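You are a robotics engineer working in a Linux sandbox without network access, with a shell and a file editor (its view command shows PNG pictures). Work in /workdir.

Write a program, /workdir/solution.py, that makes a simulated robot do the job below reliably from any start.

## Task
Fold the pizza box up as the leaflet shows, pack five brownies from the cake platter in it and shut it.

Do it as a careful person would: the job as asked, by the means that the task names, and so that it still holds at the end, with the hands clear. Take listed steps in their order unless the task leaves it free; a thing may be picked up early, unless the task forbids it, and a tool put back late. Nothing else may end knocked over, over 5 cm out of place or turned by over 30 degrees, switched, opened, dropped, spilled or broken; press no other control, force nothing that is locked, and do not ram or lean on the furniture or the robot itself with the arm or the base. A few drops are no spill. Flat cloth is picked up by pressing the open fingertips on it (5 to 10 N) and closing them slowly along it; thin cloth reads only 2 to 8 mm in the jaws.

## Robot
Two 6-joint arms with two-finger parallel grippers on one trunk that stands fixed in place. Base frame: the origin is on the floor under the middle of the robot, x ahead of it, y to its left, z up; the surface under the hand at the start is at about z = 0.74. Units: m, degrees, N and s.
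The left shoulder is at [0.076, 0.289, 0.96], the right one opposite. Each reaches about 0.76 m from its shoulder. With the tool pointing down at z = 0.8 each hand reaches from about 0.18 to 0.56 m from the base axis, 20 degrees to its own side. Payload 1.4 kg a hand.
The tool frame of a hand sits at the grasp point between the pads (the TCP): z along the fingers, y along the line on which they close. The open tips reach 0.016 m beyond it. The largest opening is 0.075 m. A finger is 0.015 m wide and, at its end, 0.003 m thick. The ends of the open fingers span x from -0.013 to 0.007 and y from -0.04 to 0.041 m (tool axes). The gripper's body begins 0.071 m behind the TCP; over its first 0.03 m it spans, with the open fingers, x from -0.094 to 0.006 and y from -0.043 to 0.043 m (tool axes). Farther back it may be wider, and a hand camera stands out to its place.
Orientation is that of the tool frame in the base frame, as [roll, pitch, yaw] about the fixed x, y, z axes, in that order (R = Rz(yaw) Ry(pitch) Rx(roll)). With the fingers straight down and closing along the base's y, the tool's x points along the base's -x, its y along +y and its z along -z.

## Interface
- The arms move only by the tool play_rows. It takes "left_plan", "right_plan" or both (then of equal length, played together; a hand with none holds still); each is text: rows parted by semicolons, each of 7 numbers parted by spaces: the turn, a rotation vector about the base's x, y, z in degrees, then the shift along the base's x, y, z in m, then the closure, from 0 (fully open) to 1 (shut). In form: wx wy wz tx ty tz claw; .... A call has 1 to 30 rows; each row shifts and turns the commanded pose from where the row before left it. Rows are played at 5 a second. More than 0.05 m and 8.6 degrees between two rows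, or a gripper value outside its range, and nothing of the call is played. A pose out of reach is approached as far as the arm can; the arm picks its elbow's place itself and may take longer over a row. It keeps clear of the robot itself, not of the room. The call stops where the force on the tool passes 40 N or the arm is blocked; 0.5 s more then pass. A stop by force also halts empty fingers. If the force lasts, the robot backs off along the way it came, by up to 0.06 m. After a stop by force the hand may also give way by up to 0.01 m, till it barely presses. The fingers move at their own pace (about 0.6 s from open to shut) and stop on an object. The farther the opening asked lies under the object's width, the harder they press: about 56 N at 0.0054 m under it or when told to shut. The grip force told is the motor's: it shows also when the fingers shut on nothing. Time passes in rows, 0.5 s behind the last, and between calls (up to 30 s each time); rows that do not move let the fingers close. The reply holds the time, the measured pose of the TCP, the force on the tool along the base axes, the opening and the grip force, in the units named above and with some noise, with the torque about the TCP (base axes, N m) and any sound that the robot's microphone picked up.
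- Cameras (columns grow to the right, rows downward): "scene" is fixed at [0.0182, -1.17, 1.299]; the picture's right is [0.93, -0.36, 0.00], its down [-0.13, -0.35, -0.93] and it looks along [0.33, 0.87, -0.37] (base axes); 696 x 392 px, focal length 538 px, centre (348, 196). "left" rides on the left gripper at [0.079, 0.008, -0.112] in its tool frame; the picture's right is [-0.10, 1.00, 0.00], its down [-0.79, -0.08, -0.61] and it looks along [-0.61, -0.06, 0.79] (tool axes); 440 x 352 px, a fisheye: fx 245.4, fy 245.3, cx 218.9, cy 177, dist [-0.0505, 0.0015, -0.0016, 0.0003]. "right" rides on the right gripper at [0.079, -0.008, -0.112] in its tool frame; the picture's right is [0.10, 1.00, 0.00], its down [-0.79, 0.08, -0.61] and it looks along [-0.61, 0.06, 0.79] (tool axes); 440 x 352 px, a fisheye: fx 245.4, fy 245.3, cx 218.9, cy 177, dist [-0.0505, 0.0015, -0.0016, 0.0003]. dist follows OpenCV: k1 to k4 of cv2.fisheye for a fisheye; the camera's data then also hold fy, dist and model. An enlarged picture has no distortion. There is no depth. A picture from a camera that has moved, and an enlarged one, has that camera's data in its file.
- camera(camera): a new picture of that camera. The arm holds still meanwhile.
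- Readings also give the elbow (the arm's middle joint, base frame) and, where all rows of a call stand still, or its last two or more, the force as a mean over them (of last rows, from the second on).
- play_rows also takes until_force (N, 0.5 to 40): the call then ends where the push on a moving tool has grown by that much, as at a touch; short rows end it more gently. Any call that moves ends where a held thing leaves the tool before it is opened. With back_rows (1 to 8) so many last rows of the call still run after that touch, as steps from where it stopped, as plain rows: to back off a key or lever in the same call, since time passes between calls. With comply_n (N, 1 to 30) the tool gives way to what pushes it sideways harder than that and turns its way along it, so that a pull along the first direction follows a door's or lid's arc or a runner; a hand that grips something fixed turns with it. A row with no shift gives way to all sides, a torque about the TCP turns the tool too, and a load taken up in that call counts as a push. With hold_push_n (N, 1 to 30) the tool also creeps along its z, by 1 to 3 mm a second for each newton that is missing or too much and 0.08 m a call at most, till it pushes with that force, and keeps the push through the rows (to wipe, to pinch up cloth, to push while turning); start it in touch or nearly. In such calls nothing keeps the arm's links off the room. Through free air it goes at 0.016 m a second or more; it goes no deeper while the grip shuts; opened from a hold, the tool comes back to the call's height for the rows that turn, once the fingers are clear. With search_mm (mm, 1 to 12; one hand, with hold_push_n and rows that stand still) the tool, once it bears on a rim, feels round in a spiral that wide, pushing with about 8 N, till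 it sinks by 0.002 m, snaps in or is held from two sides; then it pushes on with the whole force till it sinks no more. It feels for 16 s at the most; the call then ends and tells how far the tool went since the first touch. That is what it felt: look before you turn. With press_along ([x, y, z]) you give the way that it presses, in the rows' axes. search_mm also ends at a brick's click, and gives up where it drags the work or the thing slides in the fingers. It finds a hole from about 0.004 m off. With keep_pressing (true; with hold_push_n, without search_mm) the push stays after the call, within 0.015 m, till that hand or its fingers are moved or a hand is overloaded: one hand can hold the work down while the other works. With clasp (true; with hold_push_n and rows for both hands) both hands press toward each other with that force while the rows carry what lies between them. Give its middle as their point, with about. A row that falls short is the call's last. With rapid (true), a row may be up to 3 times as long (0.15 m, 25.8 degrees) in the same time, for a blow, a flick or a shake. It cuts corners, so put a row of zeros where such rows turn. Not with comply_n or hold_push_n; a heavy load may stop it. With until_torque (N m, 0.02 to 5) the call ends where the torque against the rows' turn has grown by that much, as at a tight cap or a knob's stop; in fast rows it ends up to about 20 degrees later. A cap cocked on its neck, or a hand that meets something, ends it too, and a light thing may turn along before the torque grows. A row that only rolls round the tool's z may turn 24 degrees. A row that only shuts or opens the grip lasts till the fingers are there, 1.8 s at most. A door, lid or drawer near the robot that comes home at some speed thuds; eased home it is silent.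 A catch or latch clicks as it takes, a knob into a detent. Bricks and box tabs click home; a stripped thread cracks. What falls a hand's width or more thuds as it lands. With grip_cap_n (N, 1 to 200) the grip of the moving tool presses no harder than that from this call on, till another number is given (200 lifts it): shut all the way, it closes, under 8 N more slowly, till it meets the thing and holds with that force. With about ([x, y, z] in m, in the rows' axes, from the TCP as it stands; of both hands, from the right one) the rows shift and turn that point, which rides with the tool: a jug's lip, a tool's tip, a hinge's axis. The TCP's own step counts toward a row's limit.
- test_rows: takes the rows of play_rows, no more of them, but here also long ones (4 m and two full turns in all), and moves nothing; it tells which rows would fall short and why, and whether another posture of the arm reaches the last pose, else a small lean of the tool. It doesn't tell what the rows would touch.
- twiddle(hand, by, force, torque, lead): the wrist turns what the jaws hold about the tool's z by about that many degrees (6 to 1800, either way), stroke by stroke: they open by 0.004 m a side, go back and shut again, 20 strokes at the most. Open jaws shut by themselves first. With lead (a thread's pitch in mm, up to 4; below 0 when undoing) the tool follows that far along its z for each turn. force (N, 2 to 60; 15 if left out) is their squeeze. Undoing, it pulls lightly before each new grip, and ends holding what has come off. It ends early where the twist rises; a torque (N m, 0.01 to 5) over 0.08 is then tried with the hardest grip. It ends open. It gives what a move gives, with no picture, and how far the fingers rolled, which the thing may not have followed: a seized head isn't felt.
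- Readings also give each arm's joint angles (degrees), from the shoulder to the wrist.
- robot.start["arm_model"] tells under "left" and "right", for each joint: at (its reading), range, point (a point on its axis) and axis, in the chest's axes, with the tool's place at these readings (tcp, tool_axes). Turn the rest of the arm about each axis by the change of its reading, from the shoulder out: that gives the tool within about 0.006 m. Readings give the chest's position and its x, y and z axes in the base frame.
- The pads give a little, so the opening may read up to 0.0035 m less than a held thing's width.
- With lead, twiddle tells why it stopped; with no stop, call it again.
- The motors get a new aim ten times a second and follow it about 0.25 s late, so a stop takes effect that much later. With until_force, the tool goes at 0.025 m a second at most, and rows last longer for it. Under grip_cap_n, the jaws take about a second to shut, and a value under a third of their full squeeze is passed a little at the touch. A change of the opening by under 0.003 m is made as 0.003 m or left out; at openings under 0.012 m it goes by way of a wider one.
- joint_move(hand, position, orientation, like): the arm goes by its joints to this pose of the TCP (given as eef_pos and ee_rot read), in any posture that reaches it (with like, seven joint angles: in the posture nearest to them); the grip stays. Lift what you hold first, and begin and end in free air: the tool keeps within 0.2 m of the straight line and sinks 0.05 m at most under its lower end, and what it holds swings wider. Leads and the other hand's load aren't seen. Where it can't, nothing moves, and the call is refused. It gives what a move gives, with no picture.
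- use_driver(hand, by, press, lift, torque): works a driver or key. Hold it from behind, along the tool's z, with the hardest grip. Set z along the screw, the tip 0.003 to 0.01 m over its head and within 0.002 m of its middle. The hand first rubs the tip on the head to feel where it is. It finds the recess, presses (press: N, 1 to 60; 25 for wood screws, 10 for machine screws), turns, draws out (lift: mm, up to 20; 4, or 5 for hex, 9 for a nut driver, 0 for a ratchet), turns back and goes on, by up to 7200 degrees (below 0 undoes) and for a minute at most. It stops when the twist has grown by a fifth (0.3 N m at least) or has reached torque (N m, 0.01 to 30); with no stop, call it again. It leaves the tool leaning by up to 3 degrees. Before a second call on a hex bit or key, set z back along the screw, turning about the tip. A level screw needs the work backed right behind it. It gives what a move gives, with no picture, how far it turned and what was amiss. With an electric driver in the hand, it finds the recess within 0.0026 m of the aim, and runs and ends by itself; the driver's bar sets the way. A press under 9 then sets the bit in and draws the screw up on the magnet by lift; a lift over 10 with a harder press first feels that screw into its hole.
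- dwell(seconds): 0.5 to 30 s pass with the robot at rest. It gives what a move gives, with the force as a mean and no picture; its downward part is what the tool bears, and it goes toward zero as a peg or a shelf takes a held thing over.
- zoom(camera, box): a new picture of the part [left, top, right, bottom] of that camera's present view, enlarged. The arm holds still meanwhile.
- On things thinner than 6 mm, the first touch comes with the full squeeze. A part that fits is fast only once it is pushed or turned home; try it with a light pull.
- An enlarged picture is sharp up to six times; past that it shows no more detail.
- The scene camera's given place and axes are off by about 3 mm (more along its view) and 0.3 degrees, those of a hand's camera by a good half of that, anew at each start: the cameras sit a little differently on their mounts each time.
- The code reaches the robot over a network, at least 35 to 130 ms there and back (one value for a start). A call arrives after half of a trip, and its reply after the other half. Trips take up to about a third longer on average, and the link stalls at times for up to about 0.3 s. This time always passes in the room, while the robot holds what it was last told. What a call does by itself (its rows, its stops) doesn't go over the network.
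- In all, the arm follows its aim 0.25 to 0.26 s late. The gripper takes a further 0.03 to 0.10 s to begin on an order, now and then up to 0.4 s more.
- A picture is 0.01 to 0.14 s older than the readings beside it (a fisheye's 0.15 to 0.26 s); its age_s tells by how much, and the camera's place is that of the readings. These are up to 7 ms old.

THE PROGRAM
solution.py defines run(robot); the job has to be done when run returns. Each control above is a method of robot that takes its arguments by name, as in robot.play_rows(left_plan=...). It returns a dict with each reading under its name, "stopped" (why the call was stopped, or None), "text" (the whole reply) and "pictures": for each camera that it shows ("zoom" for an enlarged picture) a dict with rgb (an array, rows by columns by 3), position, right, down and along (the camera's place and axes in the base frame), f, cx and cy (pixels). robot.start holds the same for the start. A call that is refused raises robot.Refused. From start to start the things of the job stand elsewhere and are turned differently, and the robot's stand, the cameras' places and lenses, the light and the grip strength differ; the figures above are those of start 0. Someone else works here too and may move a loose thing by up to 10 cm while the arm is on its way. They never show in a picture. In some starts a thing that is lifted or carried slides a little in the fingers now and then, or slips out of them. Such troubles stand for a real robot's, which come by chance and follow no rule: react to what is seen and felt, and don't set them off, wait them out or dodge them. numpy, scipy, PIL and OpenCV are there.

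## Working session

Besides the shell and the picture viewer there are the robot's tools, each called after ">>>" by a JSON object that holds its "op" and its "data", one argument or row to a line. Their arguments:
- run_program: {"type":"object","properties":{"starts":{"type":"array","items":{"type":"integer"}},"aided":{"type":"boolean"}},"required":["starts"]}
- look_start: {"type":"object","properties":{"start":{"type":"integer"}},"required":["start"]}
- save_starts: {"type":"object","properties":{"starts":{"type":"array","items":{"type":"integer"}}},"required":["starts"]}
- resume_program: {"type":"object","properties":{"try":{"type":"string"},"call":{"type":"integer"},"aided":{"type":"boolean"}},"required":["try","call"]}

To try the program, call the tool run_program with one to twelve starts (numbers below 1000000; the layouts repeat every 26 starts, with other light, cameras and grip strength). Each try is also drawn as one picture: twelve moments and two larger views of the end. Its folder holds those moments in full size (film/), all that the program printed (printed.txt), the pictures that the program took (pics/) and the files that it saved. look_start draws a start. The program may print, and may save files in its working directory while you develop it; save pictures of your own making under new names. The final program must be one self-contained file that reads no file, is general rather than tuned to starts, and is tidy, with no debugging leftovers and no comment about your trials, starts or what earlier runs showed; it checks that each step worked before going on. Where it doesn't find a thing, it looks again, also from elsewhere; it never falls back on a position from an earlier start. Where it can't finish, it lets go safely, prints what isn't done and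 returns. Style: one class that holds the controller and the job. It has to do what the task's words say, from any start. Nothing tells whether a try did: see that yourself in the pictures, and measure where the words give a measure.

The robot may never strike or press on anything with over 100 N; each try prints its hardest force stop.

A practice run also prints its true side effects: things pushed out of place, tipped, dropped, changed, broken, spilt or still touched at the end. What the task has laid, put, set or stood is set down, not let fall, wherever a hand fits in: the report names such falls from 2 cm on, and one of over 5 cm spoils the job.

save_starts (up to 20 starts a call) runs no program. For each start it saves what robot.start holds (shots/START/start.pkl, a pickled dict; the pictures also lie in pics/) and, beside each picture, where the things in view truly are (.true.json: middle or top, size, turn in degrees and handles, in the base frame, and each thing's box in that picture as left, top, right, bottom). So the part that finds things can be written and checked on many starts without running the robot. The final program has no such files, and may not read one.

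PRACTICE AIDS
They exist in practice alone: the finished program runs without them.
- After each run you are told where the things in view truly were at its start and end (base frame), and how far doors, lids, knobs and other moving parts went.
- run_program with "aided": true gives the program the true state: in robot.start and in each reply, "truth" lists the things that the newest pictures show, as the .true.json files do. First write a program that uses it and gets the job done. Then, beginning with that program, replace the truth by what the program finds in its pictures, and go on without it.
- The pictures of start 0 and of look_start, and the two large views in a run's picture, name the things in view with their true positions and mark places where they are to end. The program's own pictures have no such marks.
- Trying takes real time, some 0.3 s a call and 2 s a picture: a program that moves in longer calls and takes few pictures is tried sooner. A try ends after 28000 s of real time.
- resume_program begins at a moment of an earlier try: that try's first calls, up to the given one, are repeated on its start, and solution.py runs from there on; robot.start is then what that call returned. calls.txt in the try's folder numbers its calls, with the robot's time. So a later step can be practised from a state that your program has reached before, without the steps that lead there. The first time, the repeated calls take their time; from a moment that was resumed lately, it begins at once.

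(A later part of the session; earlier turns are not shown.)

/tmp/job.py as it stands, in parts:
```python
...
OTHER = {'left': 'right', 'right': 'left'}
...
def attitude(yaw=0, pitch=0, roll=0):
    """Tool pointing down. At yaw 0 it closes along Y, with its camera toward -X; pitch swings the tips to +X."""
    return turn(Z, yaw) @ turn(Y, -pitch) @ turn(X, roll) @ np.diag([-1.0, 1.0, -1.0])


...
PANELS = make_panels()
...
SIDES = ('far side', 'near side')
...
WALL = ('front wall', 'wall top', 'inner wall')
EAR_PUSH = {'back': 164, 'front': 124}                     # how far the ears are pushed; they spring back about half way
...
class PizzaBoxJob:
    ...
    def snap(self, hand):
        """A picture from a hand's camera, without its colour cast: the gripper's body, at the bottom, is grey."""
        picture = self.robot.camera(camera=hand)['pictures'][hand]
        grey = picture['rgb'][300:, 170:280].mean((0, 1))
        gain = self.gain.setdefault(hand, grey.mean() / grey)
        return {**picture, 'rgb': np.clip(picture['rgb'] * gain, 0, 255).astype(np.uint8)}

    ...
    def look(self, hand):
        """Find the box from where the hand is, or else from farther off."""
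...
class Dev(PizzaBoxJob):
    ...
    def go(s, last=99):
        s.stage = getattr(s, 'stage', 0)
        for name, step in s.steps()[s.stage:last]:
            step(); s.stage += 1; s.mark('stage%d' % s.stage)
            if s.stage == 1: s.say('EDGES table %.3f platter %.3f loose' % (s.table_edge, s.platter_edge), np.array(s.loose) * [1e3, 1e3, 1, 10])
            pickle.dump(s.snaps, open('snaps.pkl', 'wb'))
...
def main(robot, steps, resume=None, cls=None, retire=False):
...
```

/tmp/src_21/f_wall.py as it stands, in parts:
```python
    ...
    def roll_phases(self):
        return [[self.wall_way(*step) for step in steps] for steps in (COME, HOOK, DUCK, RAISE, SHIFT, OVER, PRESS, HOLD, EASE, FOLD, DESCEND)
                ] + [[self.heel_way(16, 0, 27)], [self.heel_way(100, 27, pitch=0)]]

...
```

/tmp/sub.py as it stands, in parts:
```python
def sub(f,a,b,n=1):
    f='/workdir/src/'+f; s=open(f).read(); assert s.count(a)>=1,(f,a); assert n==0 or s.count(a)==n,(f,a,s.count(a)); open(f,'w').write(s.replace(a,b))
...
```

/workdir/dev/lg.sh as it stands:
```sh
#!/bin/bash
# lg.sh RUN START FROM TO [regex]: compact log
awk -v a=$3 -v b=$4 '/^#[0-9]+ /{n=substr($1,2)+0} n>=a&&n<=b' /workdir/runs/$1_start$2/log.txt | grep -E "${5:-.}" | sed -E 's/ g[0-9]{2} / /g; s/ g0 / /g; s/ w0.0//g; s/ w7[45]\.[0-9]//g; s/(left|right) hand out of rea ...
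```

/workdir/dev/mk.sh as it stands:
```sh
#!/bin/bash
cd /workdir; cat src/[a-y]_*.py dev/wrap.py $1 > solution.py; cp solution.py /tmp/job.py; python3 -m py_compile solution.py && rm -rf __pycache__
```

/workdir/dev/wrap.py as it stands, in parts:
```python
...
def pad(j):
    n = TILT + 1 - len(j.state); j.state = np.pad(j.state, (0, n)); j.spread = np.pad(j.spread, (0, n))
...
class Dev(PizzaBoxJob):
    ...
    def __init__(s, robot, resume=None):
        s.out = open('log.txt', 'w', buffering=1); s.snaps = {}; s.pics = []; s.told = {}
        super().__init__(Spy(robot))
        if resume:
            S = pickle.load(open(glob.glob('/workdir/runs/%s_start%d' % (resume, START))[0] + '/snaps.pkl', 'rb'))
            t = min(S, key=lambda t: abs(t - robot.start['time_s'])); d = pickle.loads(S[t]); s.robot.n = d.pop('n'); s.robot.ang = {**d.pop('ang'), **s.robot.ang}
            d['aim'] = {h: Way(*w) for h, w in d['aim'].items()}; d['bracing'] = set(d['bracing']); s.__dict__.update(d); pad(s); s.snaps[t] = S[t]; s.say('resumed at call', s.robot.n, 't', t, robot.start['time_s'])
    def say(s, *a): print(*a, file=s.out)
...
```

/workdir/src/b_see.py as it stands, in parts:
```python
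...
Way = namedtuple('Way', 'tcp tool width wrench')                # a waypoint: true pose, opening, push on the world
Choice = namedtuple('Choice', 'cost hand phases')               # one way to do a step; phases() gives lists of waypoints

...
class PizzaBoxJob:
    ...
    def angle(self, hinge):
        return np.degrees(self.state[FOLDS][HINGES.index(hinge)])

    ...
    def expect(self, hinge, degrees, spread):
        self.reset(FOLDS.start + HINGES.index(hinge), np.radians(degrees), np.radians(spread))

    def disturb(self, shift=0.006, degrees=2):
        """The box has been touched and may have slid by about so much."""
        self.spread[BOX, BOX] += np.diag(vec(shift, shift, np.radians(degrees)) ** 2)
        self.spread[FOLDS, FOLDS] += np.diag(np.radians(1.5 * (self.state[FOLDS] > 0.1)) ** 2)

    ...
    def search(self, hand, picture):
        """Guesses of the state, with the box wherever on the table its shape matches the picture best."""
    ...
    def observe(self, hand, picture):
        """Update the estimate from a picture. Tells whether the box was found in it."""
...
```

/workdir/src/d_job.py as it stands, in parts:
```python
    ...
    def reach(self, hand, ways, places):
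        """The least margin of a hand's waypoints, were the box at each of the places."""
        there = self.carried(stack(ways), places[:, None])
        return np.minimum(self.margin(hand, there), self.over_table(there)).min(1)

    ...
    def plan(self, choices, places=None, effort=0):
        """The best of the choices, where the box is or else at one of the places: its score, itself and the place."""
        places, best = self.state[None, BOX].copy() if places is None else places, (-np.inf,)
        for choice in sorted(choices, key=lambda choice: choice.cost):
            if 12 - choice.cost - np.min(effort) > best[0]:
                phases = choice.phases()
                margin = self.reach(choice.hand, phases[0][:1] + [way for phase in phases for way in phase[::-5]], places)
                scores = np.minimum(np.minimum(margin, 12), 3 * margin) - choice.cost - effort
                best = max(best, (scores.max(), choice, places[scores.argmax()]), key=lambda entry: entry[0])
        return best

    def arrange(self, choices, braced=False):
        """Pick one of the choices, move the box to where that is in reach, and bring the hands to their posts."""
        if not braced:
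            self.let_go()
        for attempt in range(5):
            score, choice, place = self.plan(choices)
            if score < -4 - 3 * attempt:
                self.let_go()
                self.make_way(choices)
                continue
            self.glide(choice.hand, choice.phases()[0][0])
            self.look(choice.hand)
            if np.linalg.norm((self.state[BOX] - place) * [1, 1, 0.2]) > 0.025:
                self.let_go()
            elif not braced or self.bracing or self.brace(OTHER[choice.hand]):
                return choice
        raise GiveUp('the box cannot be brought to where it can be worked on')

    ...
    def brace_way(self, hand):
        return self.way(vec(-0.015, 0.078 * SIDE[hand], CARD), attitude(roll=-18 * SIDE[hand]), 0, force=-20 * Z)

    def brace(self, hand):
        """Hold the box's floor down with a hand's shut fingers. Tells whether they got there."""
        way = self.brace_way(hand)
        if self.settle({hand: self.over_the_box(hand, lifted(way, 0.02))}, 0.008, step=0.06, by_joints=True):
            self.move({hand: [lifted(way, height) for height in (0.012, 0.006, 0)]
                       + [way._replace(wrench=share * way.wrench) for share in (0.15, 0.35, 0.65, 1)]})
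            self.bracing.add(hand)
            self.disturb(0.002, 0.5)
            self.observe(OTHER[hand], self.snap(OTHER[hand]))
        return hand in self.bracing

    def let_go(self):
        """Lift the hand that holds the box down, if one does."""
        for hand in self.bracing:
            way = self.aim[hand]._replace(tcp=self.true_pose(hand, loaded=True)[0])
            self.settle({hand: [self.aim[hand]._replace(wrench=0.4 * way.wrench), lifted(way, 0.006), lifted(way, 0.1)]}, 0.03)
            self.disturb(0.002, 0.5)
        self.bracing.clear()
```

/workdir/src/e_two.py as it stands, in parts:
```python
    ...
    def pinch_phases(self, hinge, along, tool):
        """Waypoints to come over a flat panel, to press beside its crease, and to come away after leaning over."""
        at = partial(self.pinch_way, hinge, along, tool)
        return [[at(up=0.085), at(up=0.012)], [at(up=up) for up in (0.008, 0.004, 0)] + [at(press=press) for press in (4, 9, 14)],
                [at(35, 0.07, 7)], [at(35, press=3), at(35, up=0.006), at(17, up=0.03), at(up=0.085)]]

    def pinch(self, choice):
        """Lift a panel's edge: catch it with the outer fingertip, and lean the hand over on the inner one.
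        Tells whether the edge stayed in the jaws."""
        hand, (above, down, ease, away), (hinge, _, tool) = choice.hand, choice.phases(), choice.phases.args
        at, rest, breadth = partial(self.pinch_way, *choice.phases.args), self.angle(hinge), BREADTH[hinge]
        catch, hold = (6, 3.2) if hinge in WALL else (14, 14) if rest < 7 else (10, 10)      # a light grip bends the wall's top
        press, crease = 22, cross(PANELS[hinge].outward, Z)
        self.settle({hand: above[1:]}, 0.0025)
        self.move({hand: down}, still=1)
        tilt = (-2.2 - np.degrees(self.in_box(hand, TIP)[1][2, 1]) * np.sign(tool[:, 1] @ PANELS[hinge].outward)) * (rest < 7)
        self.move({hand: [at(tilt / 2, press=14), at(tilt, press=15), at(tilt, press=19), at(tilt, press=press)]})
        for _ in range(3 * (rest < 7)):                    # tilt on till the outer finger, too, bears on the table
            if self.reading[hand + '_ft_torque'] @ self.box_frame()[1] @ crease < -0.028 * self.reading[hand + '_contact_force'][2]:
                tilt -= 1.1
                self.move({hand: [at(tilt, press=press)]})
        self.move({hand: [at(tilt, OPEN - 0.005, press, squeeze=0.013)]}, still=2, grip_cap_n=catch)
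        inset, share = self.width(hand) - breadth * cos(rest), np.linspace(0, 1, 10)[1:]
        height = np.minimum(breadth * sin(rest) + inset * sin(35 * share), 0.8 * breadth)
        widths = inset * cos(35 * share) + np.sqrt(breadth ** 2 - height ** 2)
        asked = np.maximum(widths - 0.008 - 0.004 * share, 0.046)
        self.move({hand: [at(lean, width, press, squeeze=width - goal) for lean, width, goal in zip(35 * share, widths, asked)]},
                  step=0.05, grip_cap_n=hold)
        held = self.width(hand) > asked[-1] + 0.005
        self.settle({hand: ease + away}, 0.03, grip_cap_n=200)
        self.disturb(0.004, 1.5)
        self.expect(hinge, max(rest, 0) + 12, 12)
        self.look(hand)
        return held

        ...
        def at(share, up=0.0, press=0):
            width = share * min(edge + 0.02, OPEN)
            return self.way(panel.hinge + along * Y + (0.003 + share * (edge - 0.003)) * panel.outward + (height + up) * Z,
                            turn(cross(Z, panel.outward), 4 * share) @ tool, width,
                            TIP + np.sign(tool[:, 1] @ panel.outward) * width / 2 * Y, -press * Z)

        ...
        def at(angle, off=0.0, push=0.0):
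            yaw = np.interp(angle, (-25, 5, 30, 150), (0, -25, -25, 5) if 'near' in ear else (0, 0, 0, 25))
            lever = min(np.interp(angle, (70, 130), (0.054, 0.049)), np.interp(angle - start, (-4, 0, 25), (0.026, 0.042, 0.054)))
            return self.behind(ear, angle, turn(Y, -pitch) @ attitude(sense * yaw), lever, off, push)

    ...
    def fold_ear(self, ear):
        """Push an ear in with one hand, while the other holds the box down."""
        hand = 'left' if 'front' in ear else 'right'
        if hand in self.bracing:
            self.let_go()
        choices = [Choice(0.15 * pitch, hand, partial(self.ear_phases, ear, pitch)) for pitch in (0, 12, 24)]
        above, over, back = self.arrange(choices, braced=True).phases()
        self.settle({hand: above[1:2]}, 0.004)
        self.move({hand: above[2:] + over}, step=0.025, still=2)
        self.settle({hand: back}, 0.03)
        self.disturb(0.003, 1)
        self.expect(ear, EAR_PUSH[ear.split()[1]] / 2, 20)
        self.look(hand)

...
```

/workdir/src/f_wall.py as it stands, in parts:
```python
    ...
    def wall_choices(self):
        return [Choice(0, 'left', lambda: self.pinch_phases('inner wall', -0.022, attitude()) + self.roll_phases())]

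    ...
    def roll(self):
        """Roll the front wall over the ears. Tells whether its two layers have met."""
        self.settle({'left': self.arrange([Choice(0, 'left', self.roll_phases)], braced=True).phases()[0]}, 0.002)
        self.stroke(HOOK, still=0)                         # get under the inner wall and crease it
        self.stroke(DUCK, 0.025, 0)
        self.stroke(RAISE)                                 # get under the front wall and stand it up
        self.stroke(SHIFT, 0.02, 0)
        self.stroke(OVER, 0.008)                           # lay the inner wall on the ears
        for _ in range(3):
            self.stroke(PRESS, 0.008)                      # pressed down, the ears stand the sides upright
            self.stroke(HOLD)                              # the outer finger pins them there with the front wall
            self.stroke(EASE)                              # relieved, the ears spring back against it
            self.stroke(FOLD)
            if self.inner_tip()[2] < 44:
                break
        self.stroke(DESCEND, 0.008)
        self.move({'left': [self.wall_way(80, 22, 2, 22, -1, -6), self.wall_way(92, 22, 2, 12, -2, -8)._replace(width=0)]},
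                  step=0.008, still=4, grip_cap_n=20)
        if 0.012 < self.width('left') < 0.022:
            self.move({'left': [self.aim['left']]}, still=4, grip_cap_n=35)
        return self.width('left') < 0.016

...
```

View /tmp/a.png

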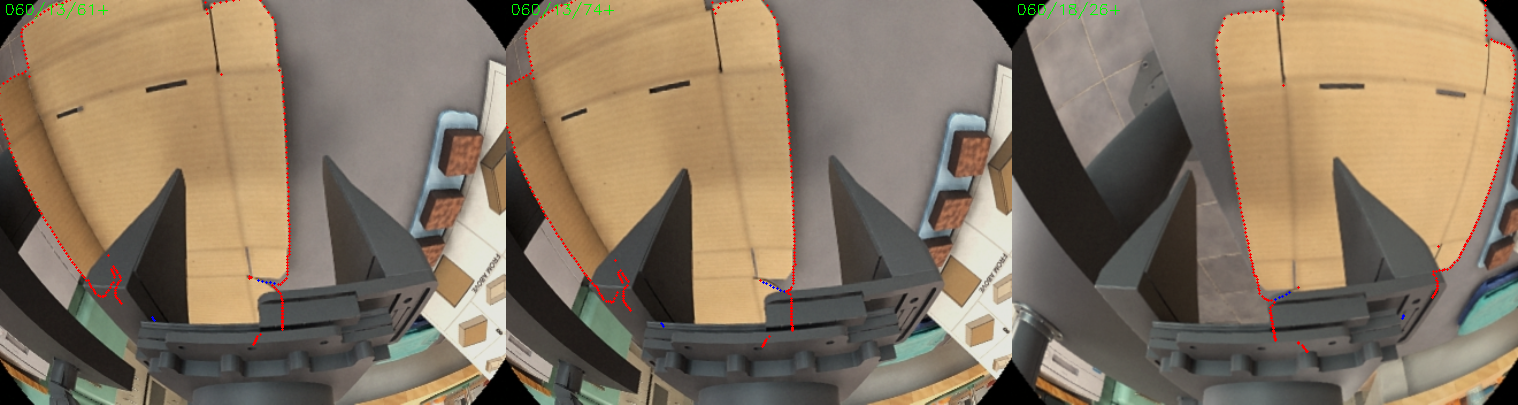

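```bash
cd /workdir; cat > dev/pst.py <<'E'
import sys,glob,re
for r in sys.argv[1:]:
  for d in sorted(glob.glob('/workdir/runs/%s_start*'%r)):
    try: L=open(d+'/log.txt').read().split('\n')
    except: continue
    A={}; o=''; z=None; w=None; B=None; ws=[]; zs=[]; plan=''
    for l in L:
        if l.startswith('MARK stage2'): o+=' OK'+l.split()[3]; break
        if l.startswith('PLAN'): plan=l
        if not l.startswith('#'): continue
        head=l.split('|')[0].split('SEE')[0]
        A.update({k:int(v) for k,v in re.findall(r'(\w+)=(-?\d+)',head)})
        m=re.search(r' B(\d+),(-?\d+)',head)
        if m: B=m.group(1)
        m=re.search(r'\|([lr]) (-?\d+),(-?\d+),(-?\d+) w([\d.]+)',l)
        fn=l.split()[2].split(':')[0]
        if m and fn=='pinch': ws.append(float(m.group(5))); zs.append((m.group(1),int(m.group(2)),int(m.group(3)),int(m.group(4))))
        if 'SEE' in l and fn=='pinch' and ws:
            k='fS' if zs[0][1]>0 else 'nS'; o+=' %s%s%s@%s/%+d z%d w%.0f,%.0f>%d'%(k[0],zs[0][0],'',B,zs[0][2],zs[-3][3],ws[-3],ws[-2],A.get(k,0)); ws=[]; zs=[]
        if m and fn=='twist_sid' and not o.endswith('T'): o+=' T'
        if fn=='drag' and not o.endswith('D'): o+=' D'
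    print(d.split('/')[-1].replace('_start','/'),o[:260])
E
python3 dev/pst.py 059 060
```

```text
059/10  nl@449/+71 z-1 w67,49>5 nl@462/+35 z14 w50,60>20 T fr@373/-71 z3 w68,52>13 fr@360/-71 z5 w67,50>21 T OKt165
059/11  nr@393/+36 z4 w66,52>18 nr@394/+35 z5 w64,53>29 T fr@366/-71 z1 w67,51>6 fr@358/-71 z2 w70,54>22 T OKt154
059/12 
059/16  nr@373/-69 z6 w66,56>19 T fl@368/+69 z3 w65,51>11 fl@359/+69 z2 w67,51>15 fl@340/+35 z1 w68,51>23 T OKt175
059/17  nr@393/-70 z1 w68,58>19 T fl@356/+68 z4 w67,52>18 fl@345/+69 z6 w64,48>26 T OKt145
059/18  nl@406/+69 z-1 w66,50>0 nl@405/+36 z-1 w65,50>0 nl@404/+35 z-1 w65,51>0 nl@404/+35 z-1 w65,50>0 nl@403/+35 z-1 w65,49>0 nl@402/+35 z-2 w65,49>0 nl@401/+36 z-2 w65,50>0 nl@400/+36 z-2 w64,49>0 nl@399/+34 z-2 w65,49>0
059/3  nr@381/+69 z4 w65,51>18 nr@381/+68 z5 w68,58>28 T fl@341/+33 z5 w64,48>15 fl@331/+35 z5 w68,52>24 T OKt164
059/5  nr@427/-69 z4 w68,54>19 T fl@376/+69 z1 w67,53>9 fl@371/+69 z1 w67,52>16 fl@362/+69 z3 w68,51>25 T OKt169
059/7  nl@446/-1 z1 w67,53>17 nl@452/+35 z2 w65,50>26 T fr@368/-65 z5 w67,50>13 fr@352/-70 z6 w64,47>16 fl@343/+69 z2 w67,50>16 T OKt195
059/8  fr@287/+2 z1 w68,53>0 fr@285/+1 z1 w65,50>17 fr@280/+2 z2 w68,55>27 T nr@348/+69 z3 w66,52>17 nr@350/+70 z24 w56,60>30 T OKt166
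060/12  D fl@365/+70 z0 w63,48>13 fl@356/+70 z2 w68,54>24 T nl@385/+0 z3 w68,54>21 T OKt158
060/13  D nr@504/-70 z1 w61,49>18 T fl@380/+71 z-7 w64,48>9 fl@371/+71 z-5 w70,51>9 fl@362/+40 z-5 w70,52>11 fl@348/+37 z-6 w73,51>17 fl@336/+36 z-6 w68,49>21 fl@327/+5 z-4 w58,47>24 fl@207/+3 z-5 w61,47>59
060/18  nl@405/+69 z-1 w67,52>0 nl@404/+34 z-1 w66,51>15 nl@410/+35 z1 w65,48>24 T fl@371/+69 z-2 w68,54>17 fl@359/+67 z0 w68,50>17 fl@347/+68 z0 w67,50>20 T OKt212
060/19  fr@329/-1 z3 w68,51>6 fr@322/+0 z2 w66,52>20 T nr@376/-32 z5 w67,52>19 T OKt135
060/21  nr@451/-70 z4 w67,58>19 T fl@375/+69 z1 w70,56>11 fl@364/+68 z1 w73,52>19 T OKt152
060/23 
060/3  nr@379/+71 z4 w66,52>18 nr@384/+71 z5 w64,50>27 T fl@374/+67 z4 w68,53>15 fr@364/-66 z2 w70,51>25 T OKt162
060/5  nr@425/-70 z4 w68,50>18 T fl@381/+69 z1 w67,51>11 fl@371/+69 z2 w68,52>17 fl@358/+68 z2 w66,48>21 T OKt174
060/7  nl@448/-1 z0 w67,53>20 nl@455/+71 z3 w68,53>30 T fl@367/+69 z2 w69,55>10 fl@359/+68 z4 w67,49>10 fl@353/+70 z4 w64,48>10 fl@348/+68 z4 w68,49>10 fl@340/+36 z4 w67,51>16 fl@328/+34 z4 w67,51>21 T OKt271
060/8  fr@285/+0 z1 w67,55>18 fr@276/+1 z3 w66,52>27 T nr@347/+72 z4 w69,53>5 nr@348/+70 z4 w67,58>20 nr@349/+71 z5 w70,55>32 T OKt217
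```

```bash
cd /workdir; python3 - <<'E'
s=open('dev/wrap.py').read()
s=s.replace("s.__dict__.update(d); pad(s);","s.__dict__.update(d); pad(s); s.gain.update({h: g.mean() / g for h, g in s.__dict__.pop('grey', {}).items()});")
open('dev/wrap.py','w').write(s)
E
W=110 dev/lg.sh 060 7 61 100 'pinch|arrange' | head -32
```

```text
#62 arrange |l 117,68,90 w73.0 F-2,1,-1 
#63 arrange SEE l FAIL 0.27 44 anew est 366,9,-1.2 nS~76(77)±1 nFE~-15(-1)±12 nBE~-15(-1)±12
#65 arrange SEE l ok 0.70 251 est 366,9,-1.1 nS~76(77)±1 nBE~-8(-1)±5
#66 pinch |l 117,69,16 w73.0 F-2,2,0 
#67 pinch |l 115,69,3 w73.0 F-0,-1,16 
#68 pinch |l 114,70,2 w73.1 F-6,2,23 
#69 pinch |l 116,67,2 w69.0 F3,-1,20 
#70 pinch B367,3,-2.0 fS=10 |l 104,66,21 w54.6 F1,-1,14 
#71 pinch |l 114,70,88 F-2,1,-1 
#72 pinch SEE l ok 0.65 124 est 367,8,-0.6 fS~11(10)±3 nS~77(77)±1 nBE~-8(-1)±5
PLAN arrange s11 - l far side 0.07 [-90. 0. 0.]
#73 arrange |l 114,70,88 F-2,1,1 
#74 arrange SEE l ok 0.63 121 est 367,8,-0.5 fS~11(10)±3 nS~77(77)±1 nBE~-8(-1)±5
#75 pinch |l 118,68,21 F0,0,0 
#76 pinch |l 114,70,14 F0,0,0 
#77 pinch |l 117,68,4 F2,-1,16 
#78 pinch |l 116,68,4 F-1,-1,22 
#79 pinch |l 112,66,4 w67.4 g6 F1,-1,21 
#80 pinch B361,2,-1.0 |l 105,64,21 w49.0 F4,-1,12 
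#81 pinch B359,2,0.0 |l 113,70,91 F-3,1,0 
#82 pinch SEE l ok 0.67 127 est 361,8,0.6 fS~13(10)±3 nS~76(76)±2 nBE~-8(-1)±5
PLAN arrange s11 - l far side 0.07 [-90. 0. 0.]
#83 arrange |l 116,68,86 F1,0,-1 
#84 arrange SEE l ok 0.61 114 est 360,8,0.6 fS~12(10)±3 nS~76(76)±2 nBE~-8(-1)±5
#85 pinch |l 116,70,19 F0,-1,0 
#86 pinch |l 114,70,14 F-1,1,0 
#87 pinch |l 118,68,4 F1,-2,16 
#88 pinch |l 118,68,4 F1,-1,23 
#89 pinch |l 113,66,4 w63.8 g8 F0,-1,20 
#90 pinch B354,1,0.0 |l 104,65,20 w47.8 F3,-2,11 
#91 pinch B353,1,1.0 |l 114,69,91 F-3,1,-0 
#92 pinch SEE l ok 0.67 126 est 354,6,1.5 fS~13(10)±3 nS~76(76)±2 nBE~-8(-1)±5
```

```bash
cd /workdir; python3 - <<'E'
exec(open('/tmp/sub.py').read())
sub('e_two.py','''[at(35, press=3), at(35, up=0.006), at(17, up=0.03), at(up=0.085)]]''','''[at(35, press=3), at(35, up=0.006), at(17, up=0.03), at(up=0.085)]]''')
sub('e_two.py','''(14, 14) if rest < 7 else (10, 10)      # a light grip bends the wall's top''','''(14 if rest < 7 else 8, 8)         # a light grip bends the wall's top''')
sub('e_two.py','''asked = np.maximum(widths - 0.008 - 0.004 * share, 0.046)''','''asked = widths - 0.008 - (0.004 if hinge in WALL else 0.012) * share''')
sub('e_two.py','''        self.expect(hinge, max(rest, 0) + 12, 12)
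        self.look(hand)
''','''        self.expect(hinge, *((max(rest + 3, 19 if hinge in SIDES else 10), 3) if held else (max(rest, 7), 4.9)))
        self.look(hand)
''')
sub('b_see.py',"Choice = namedtuple('Choice', 'cost hand phases')               # one way to do a step; phases() gives lists of waypoints",
"# One way to do a step: phases() gives lists of waypoints, and braced tells that the other hand holds the box down.\nChoice = namedtuple('Choice', 'cost hand phases braced', defaults=[False])")
sub('d_job.py','''for way in phase[::-5]], places)
''','''for way in phase[::-5]], places)
                if choice.braced:
                    margin = np.minimum(margin, self.reach(OTHER[choice.hand], [self.brace_way(OTHER[choice.hand])], places))
''')
sub('d_job.py','''    def arrange(self, choices, braced=False):''','''    def arrange(self, choices):''')
sub('d_job.py','''        if not braced:
            self.let_go()''','''        if not choices[0].braced:
            self.let_go()''')
sub('d_job.py','elif not braced or self.bracing','elif not choice.braced or self.bracing')
sub('d_job.py','''            self.disturb(0.002, 0.5)
            self.observe(OTHER[hand], self.snap(OTHER[hand]))
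''','''            self.disturb(0.002, 0.5)
            if self.reading[hand + '_contact_force'][2] < 10:
                self.let_go()
            self.observe(OTHER[hand], self.snap(OTHER[hand]))
''')
sub('e_two.py','''partial(self.ear_phases, ear, pitch)) for pitch in (0, 12, 24)]
        above, over, back = self.arrange(choices, braced=True).phases()''','''partial(self.ear_phases, ear, pitch), True) for pitch in (0, 12, 24)]
        above, over, back = self.arrange(choices).phases()''')
sub('e_two.py','''        self.expect(ear, EAR_PUSH[ear.split()[1]] / 2, 20)
''','''        self.expect(PANELS[ear].parent, self.angle(PANELS[ear].parent) + 2, 4.5)
        self.expect(ear, EAR_PUSH[ear.split()[1]] / 2, 22)
''')
sub('f_wall.py',"attitude()) + self.roll_phases())]","attitude()) + self.roll_phases(), True)]")
sub('f_wall.py',"self.arrange([Choice(0, 'left', self.roll_phases)], braced=True)","self.arrange([Choice(0, 'left', self.roll_phases, True)])")
E
cat > /tmp/x3.py <<'E'
def run(robot): main(robot, lambda j: j.go(2))
E
dev/mk.sh /tmp/x3.py; tail -n 3 /tmp/evo19.log
```

```text
11 1219s [0.8 0.9 0.8 2.  0.4]
12 1421s [0.6 0.7 1.2 2.8 0.2]
13 1546s [0.7 0.8 1.1 2.5 0.4]
```

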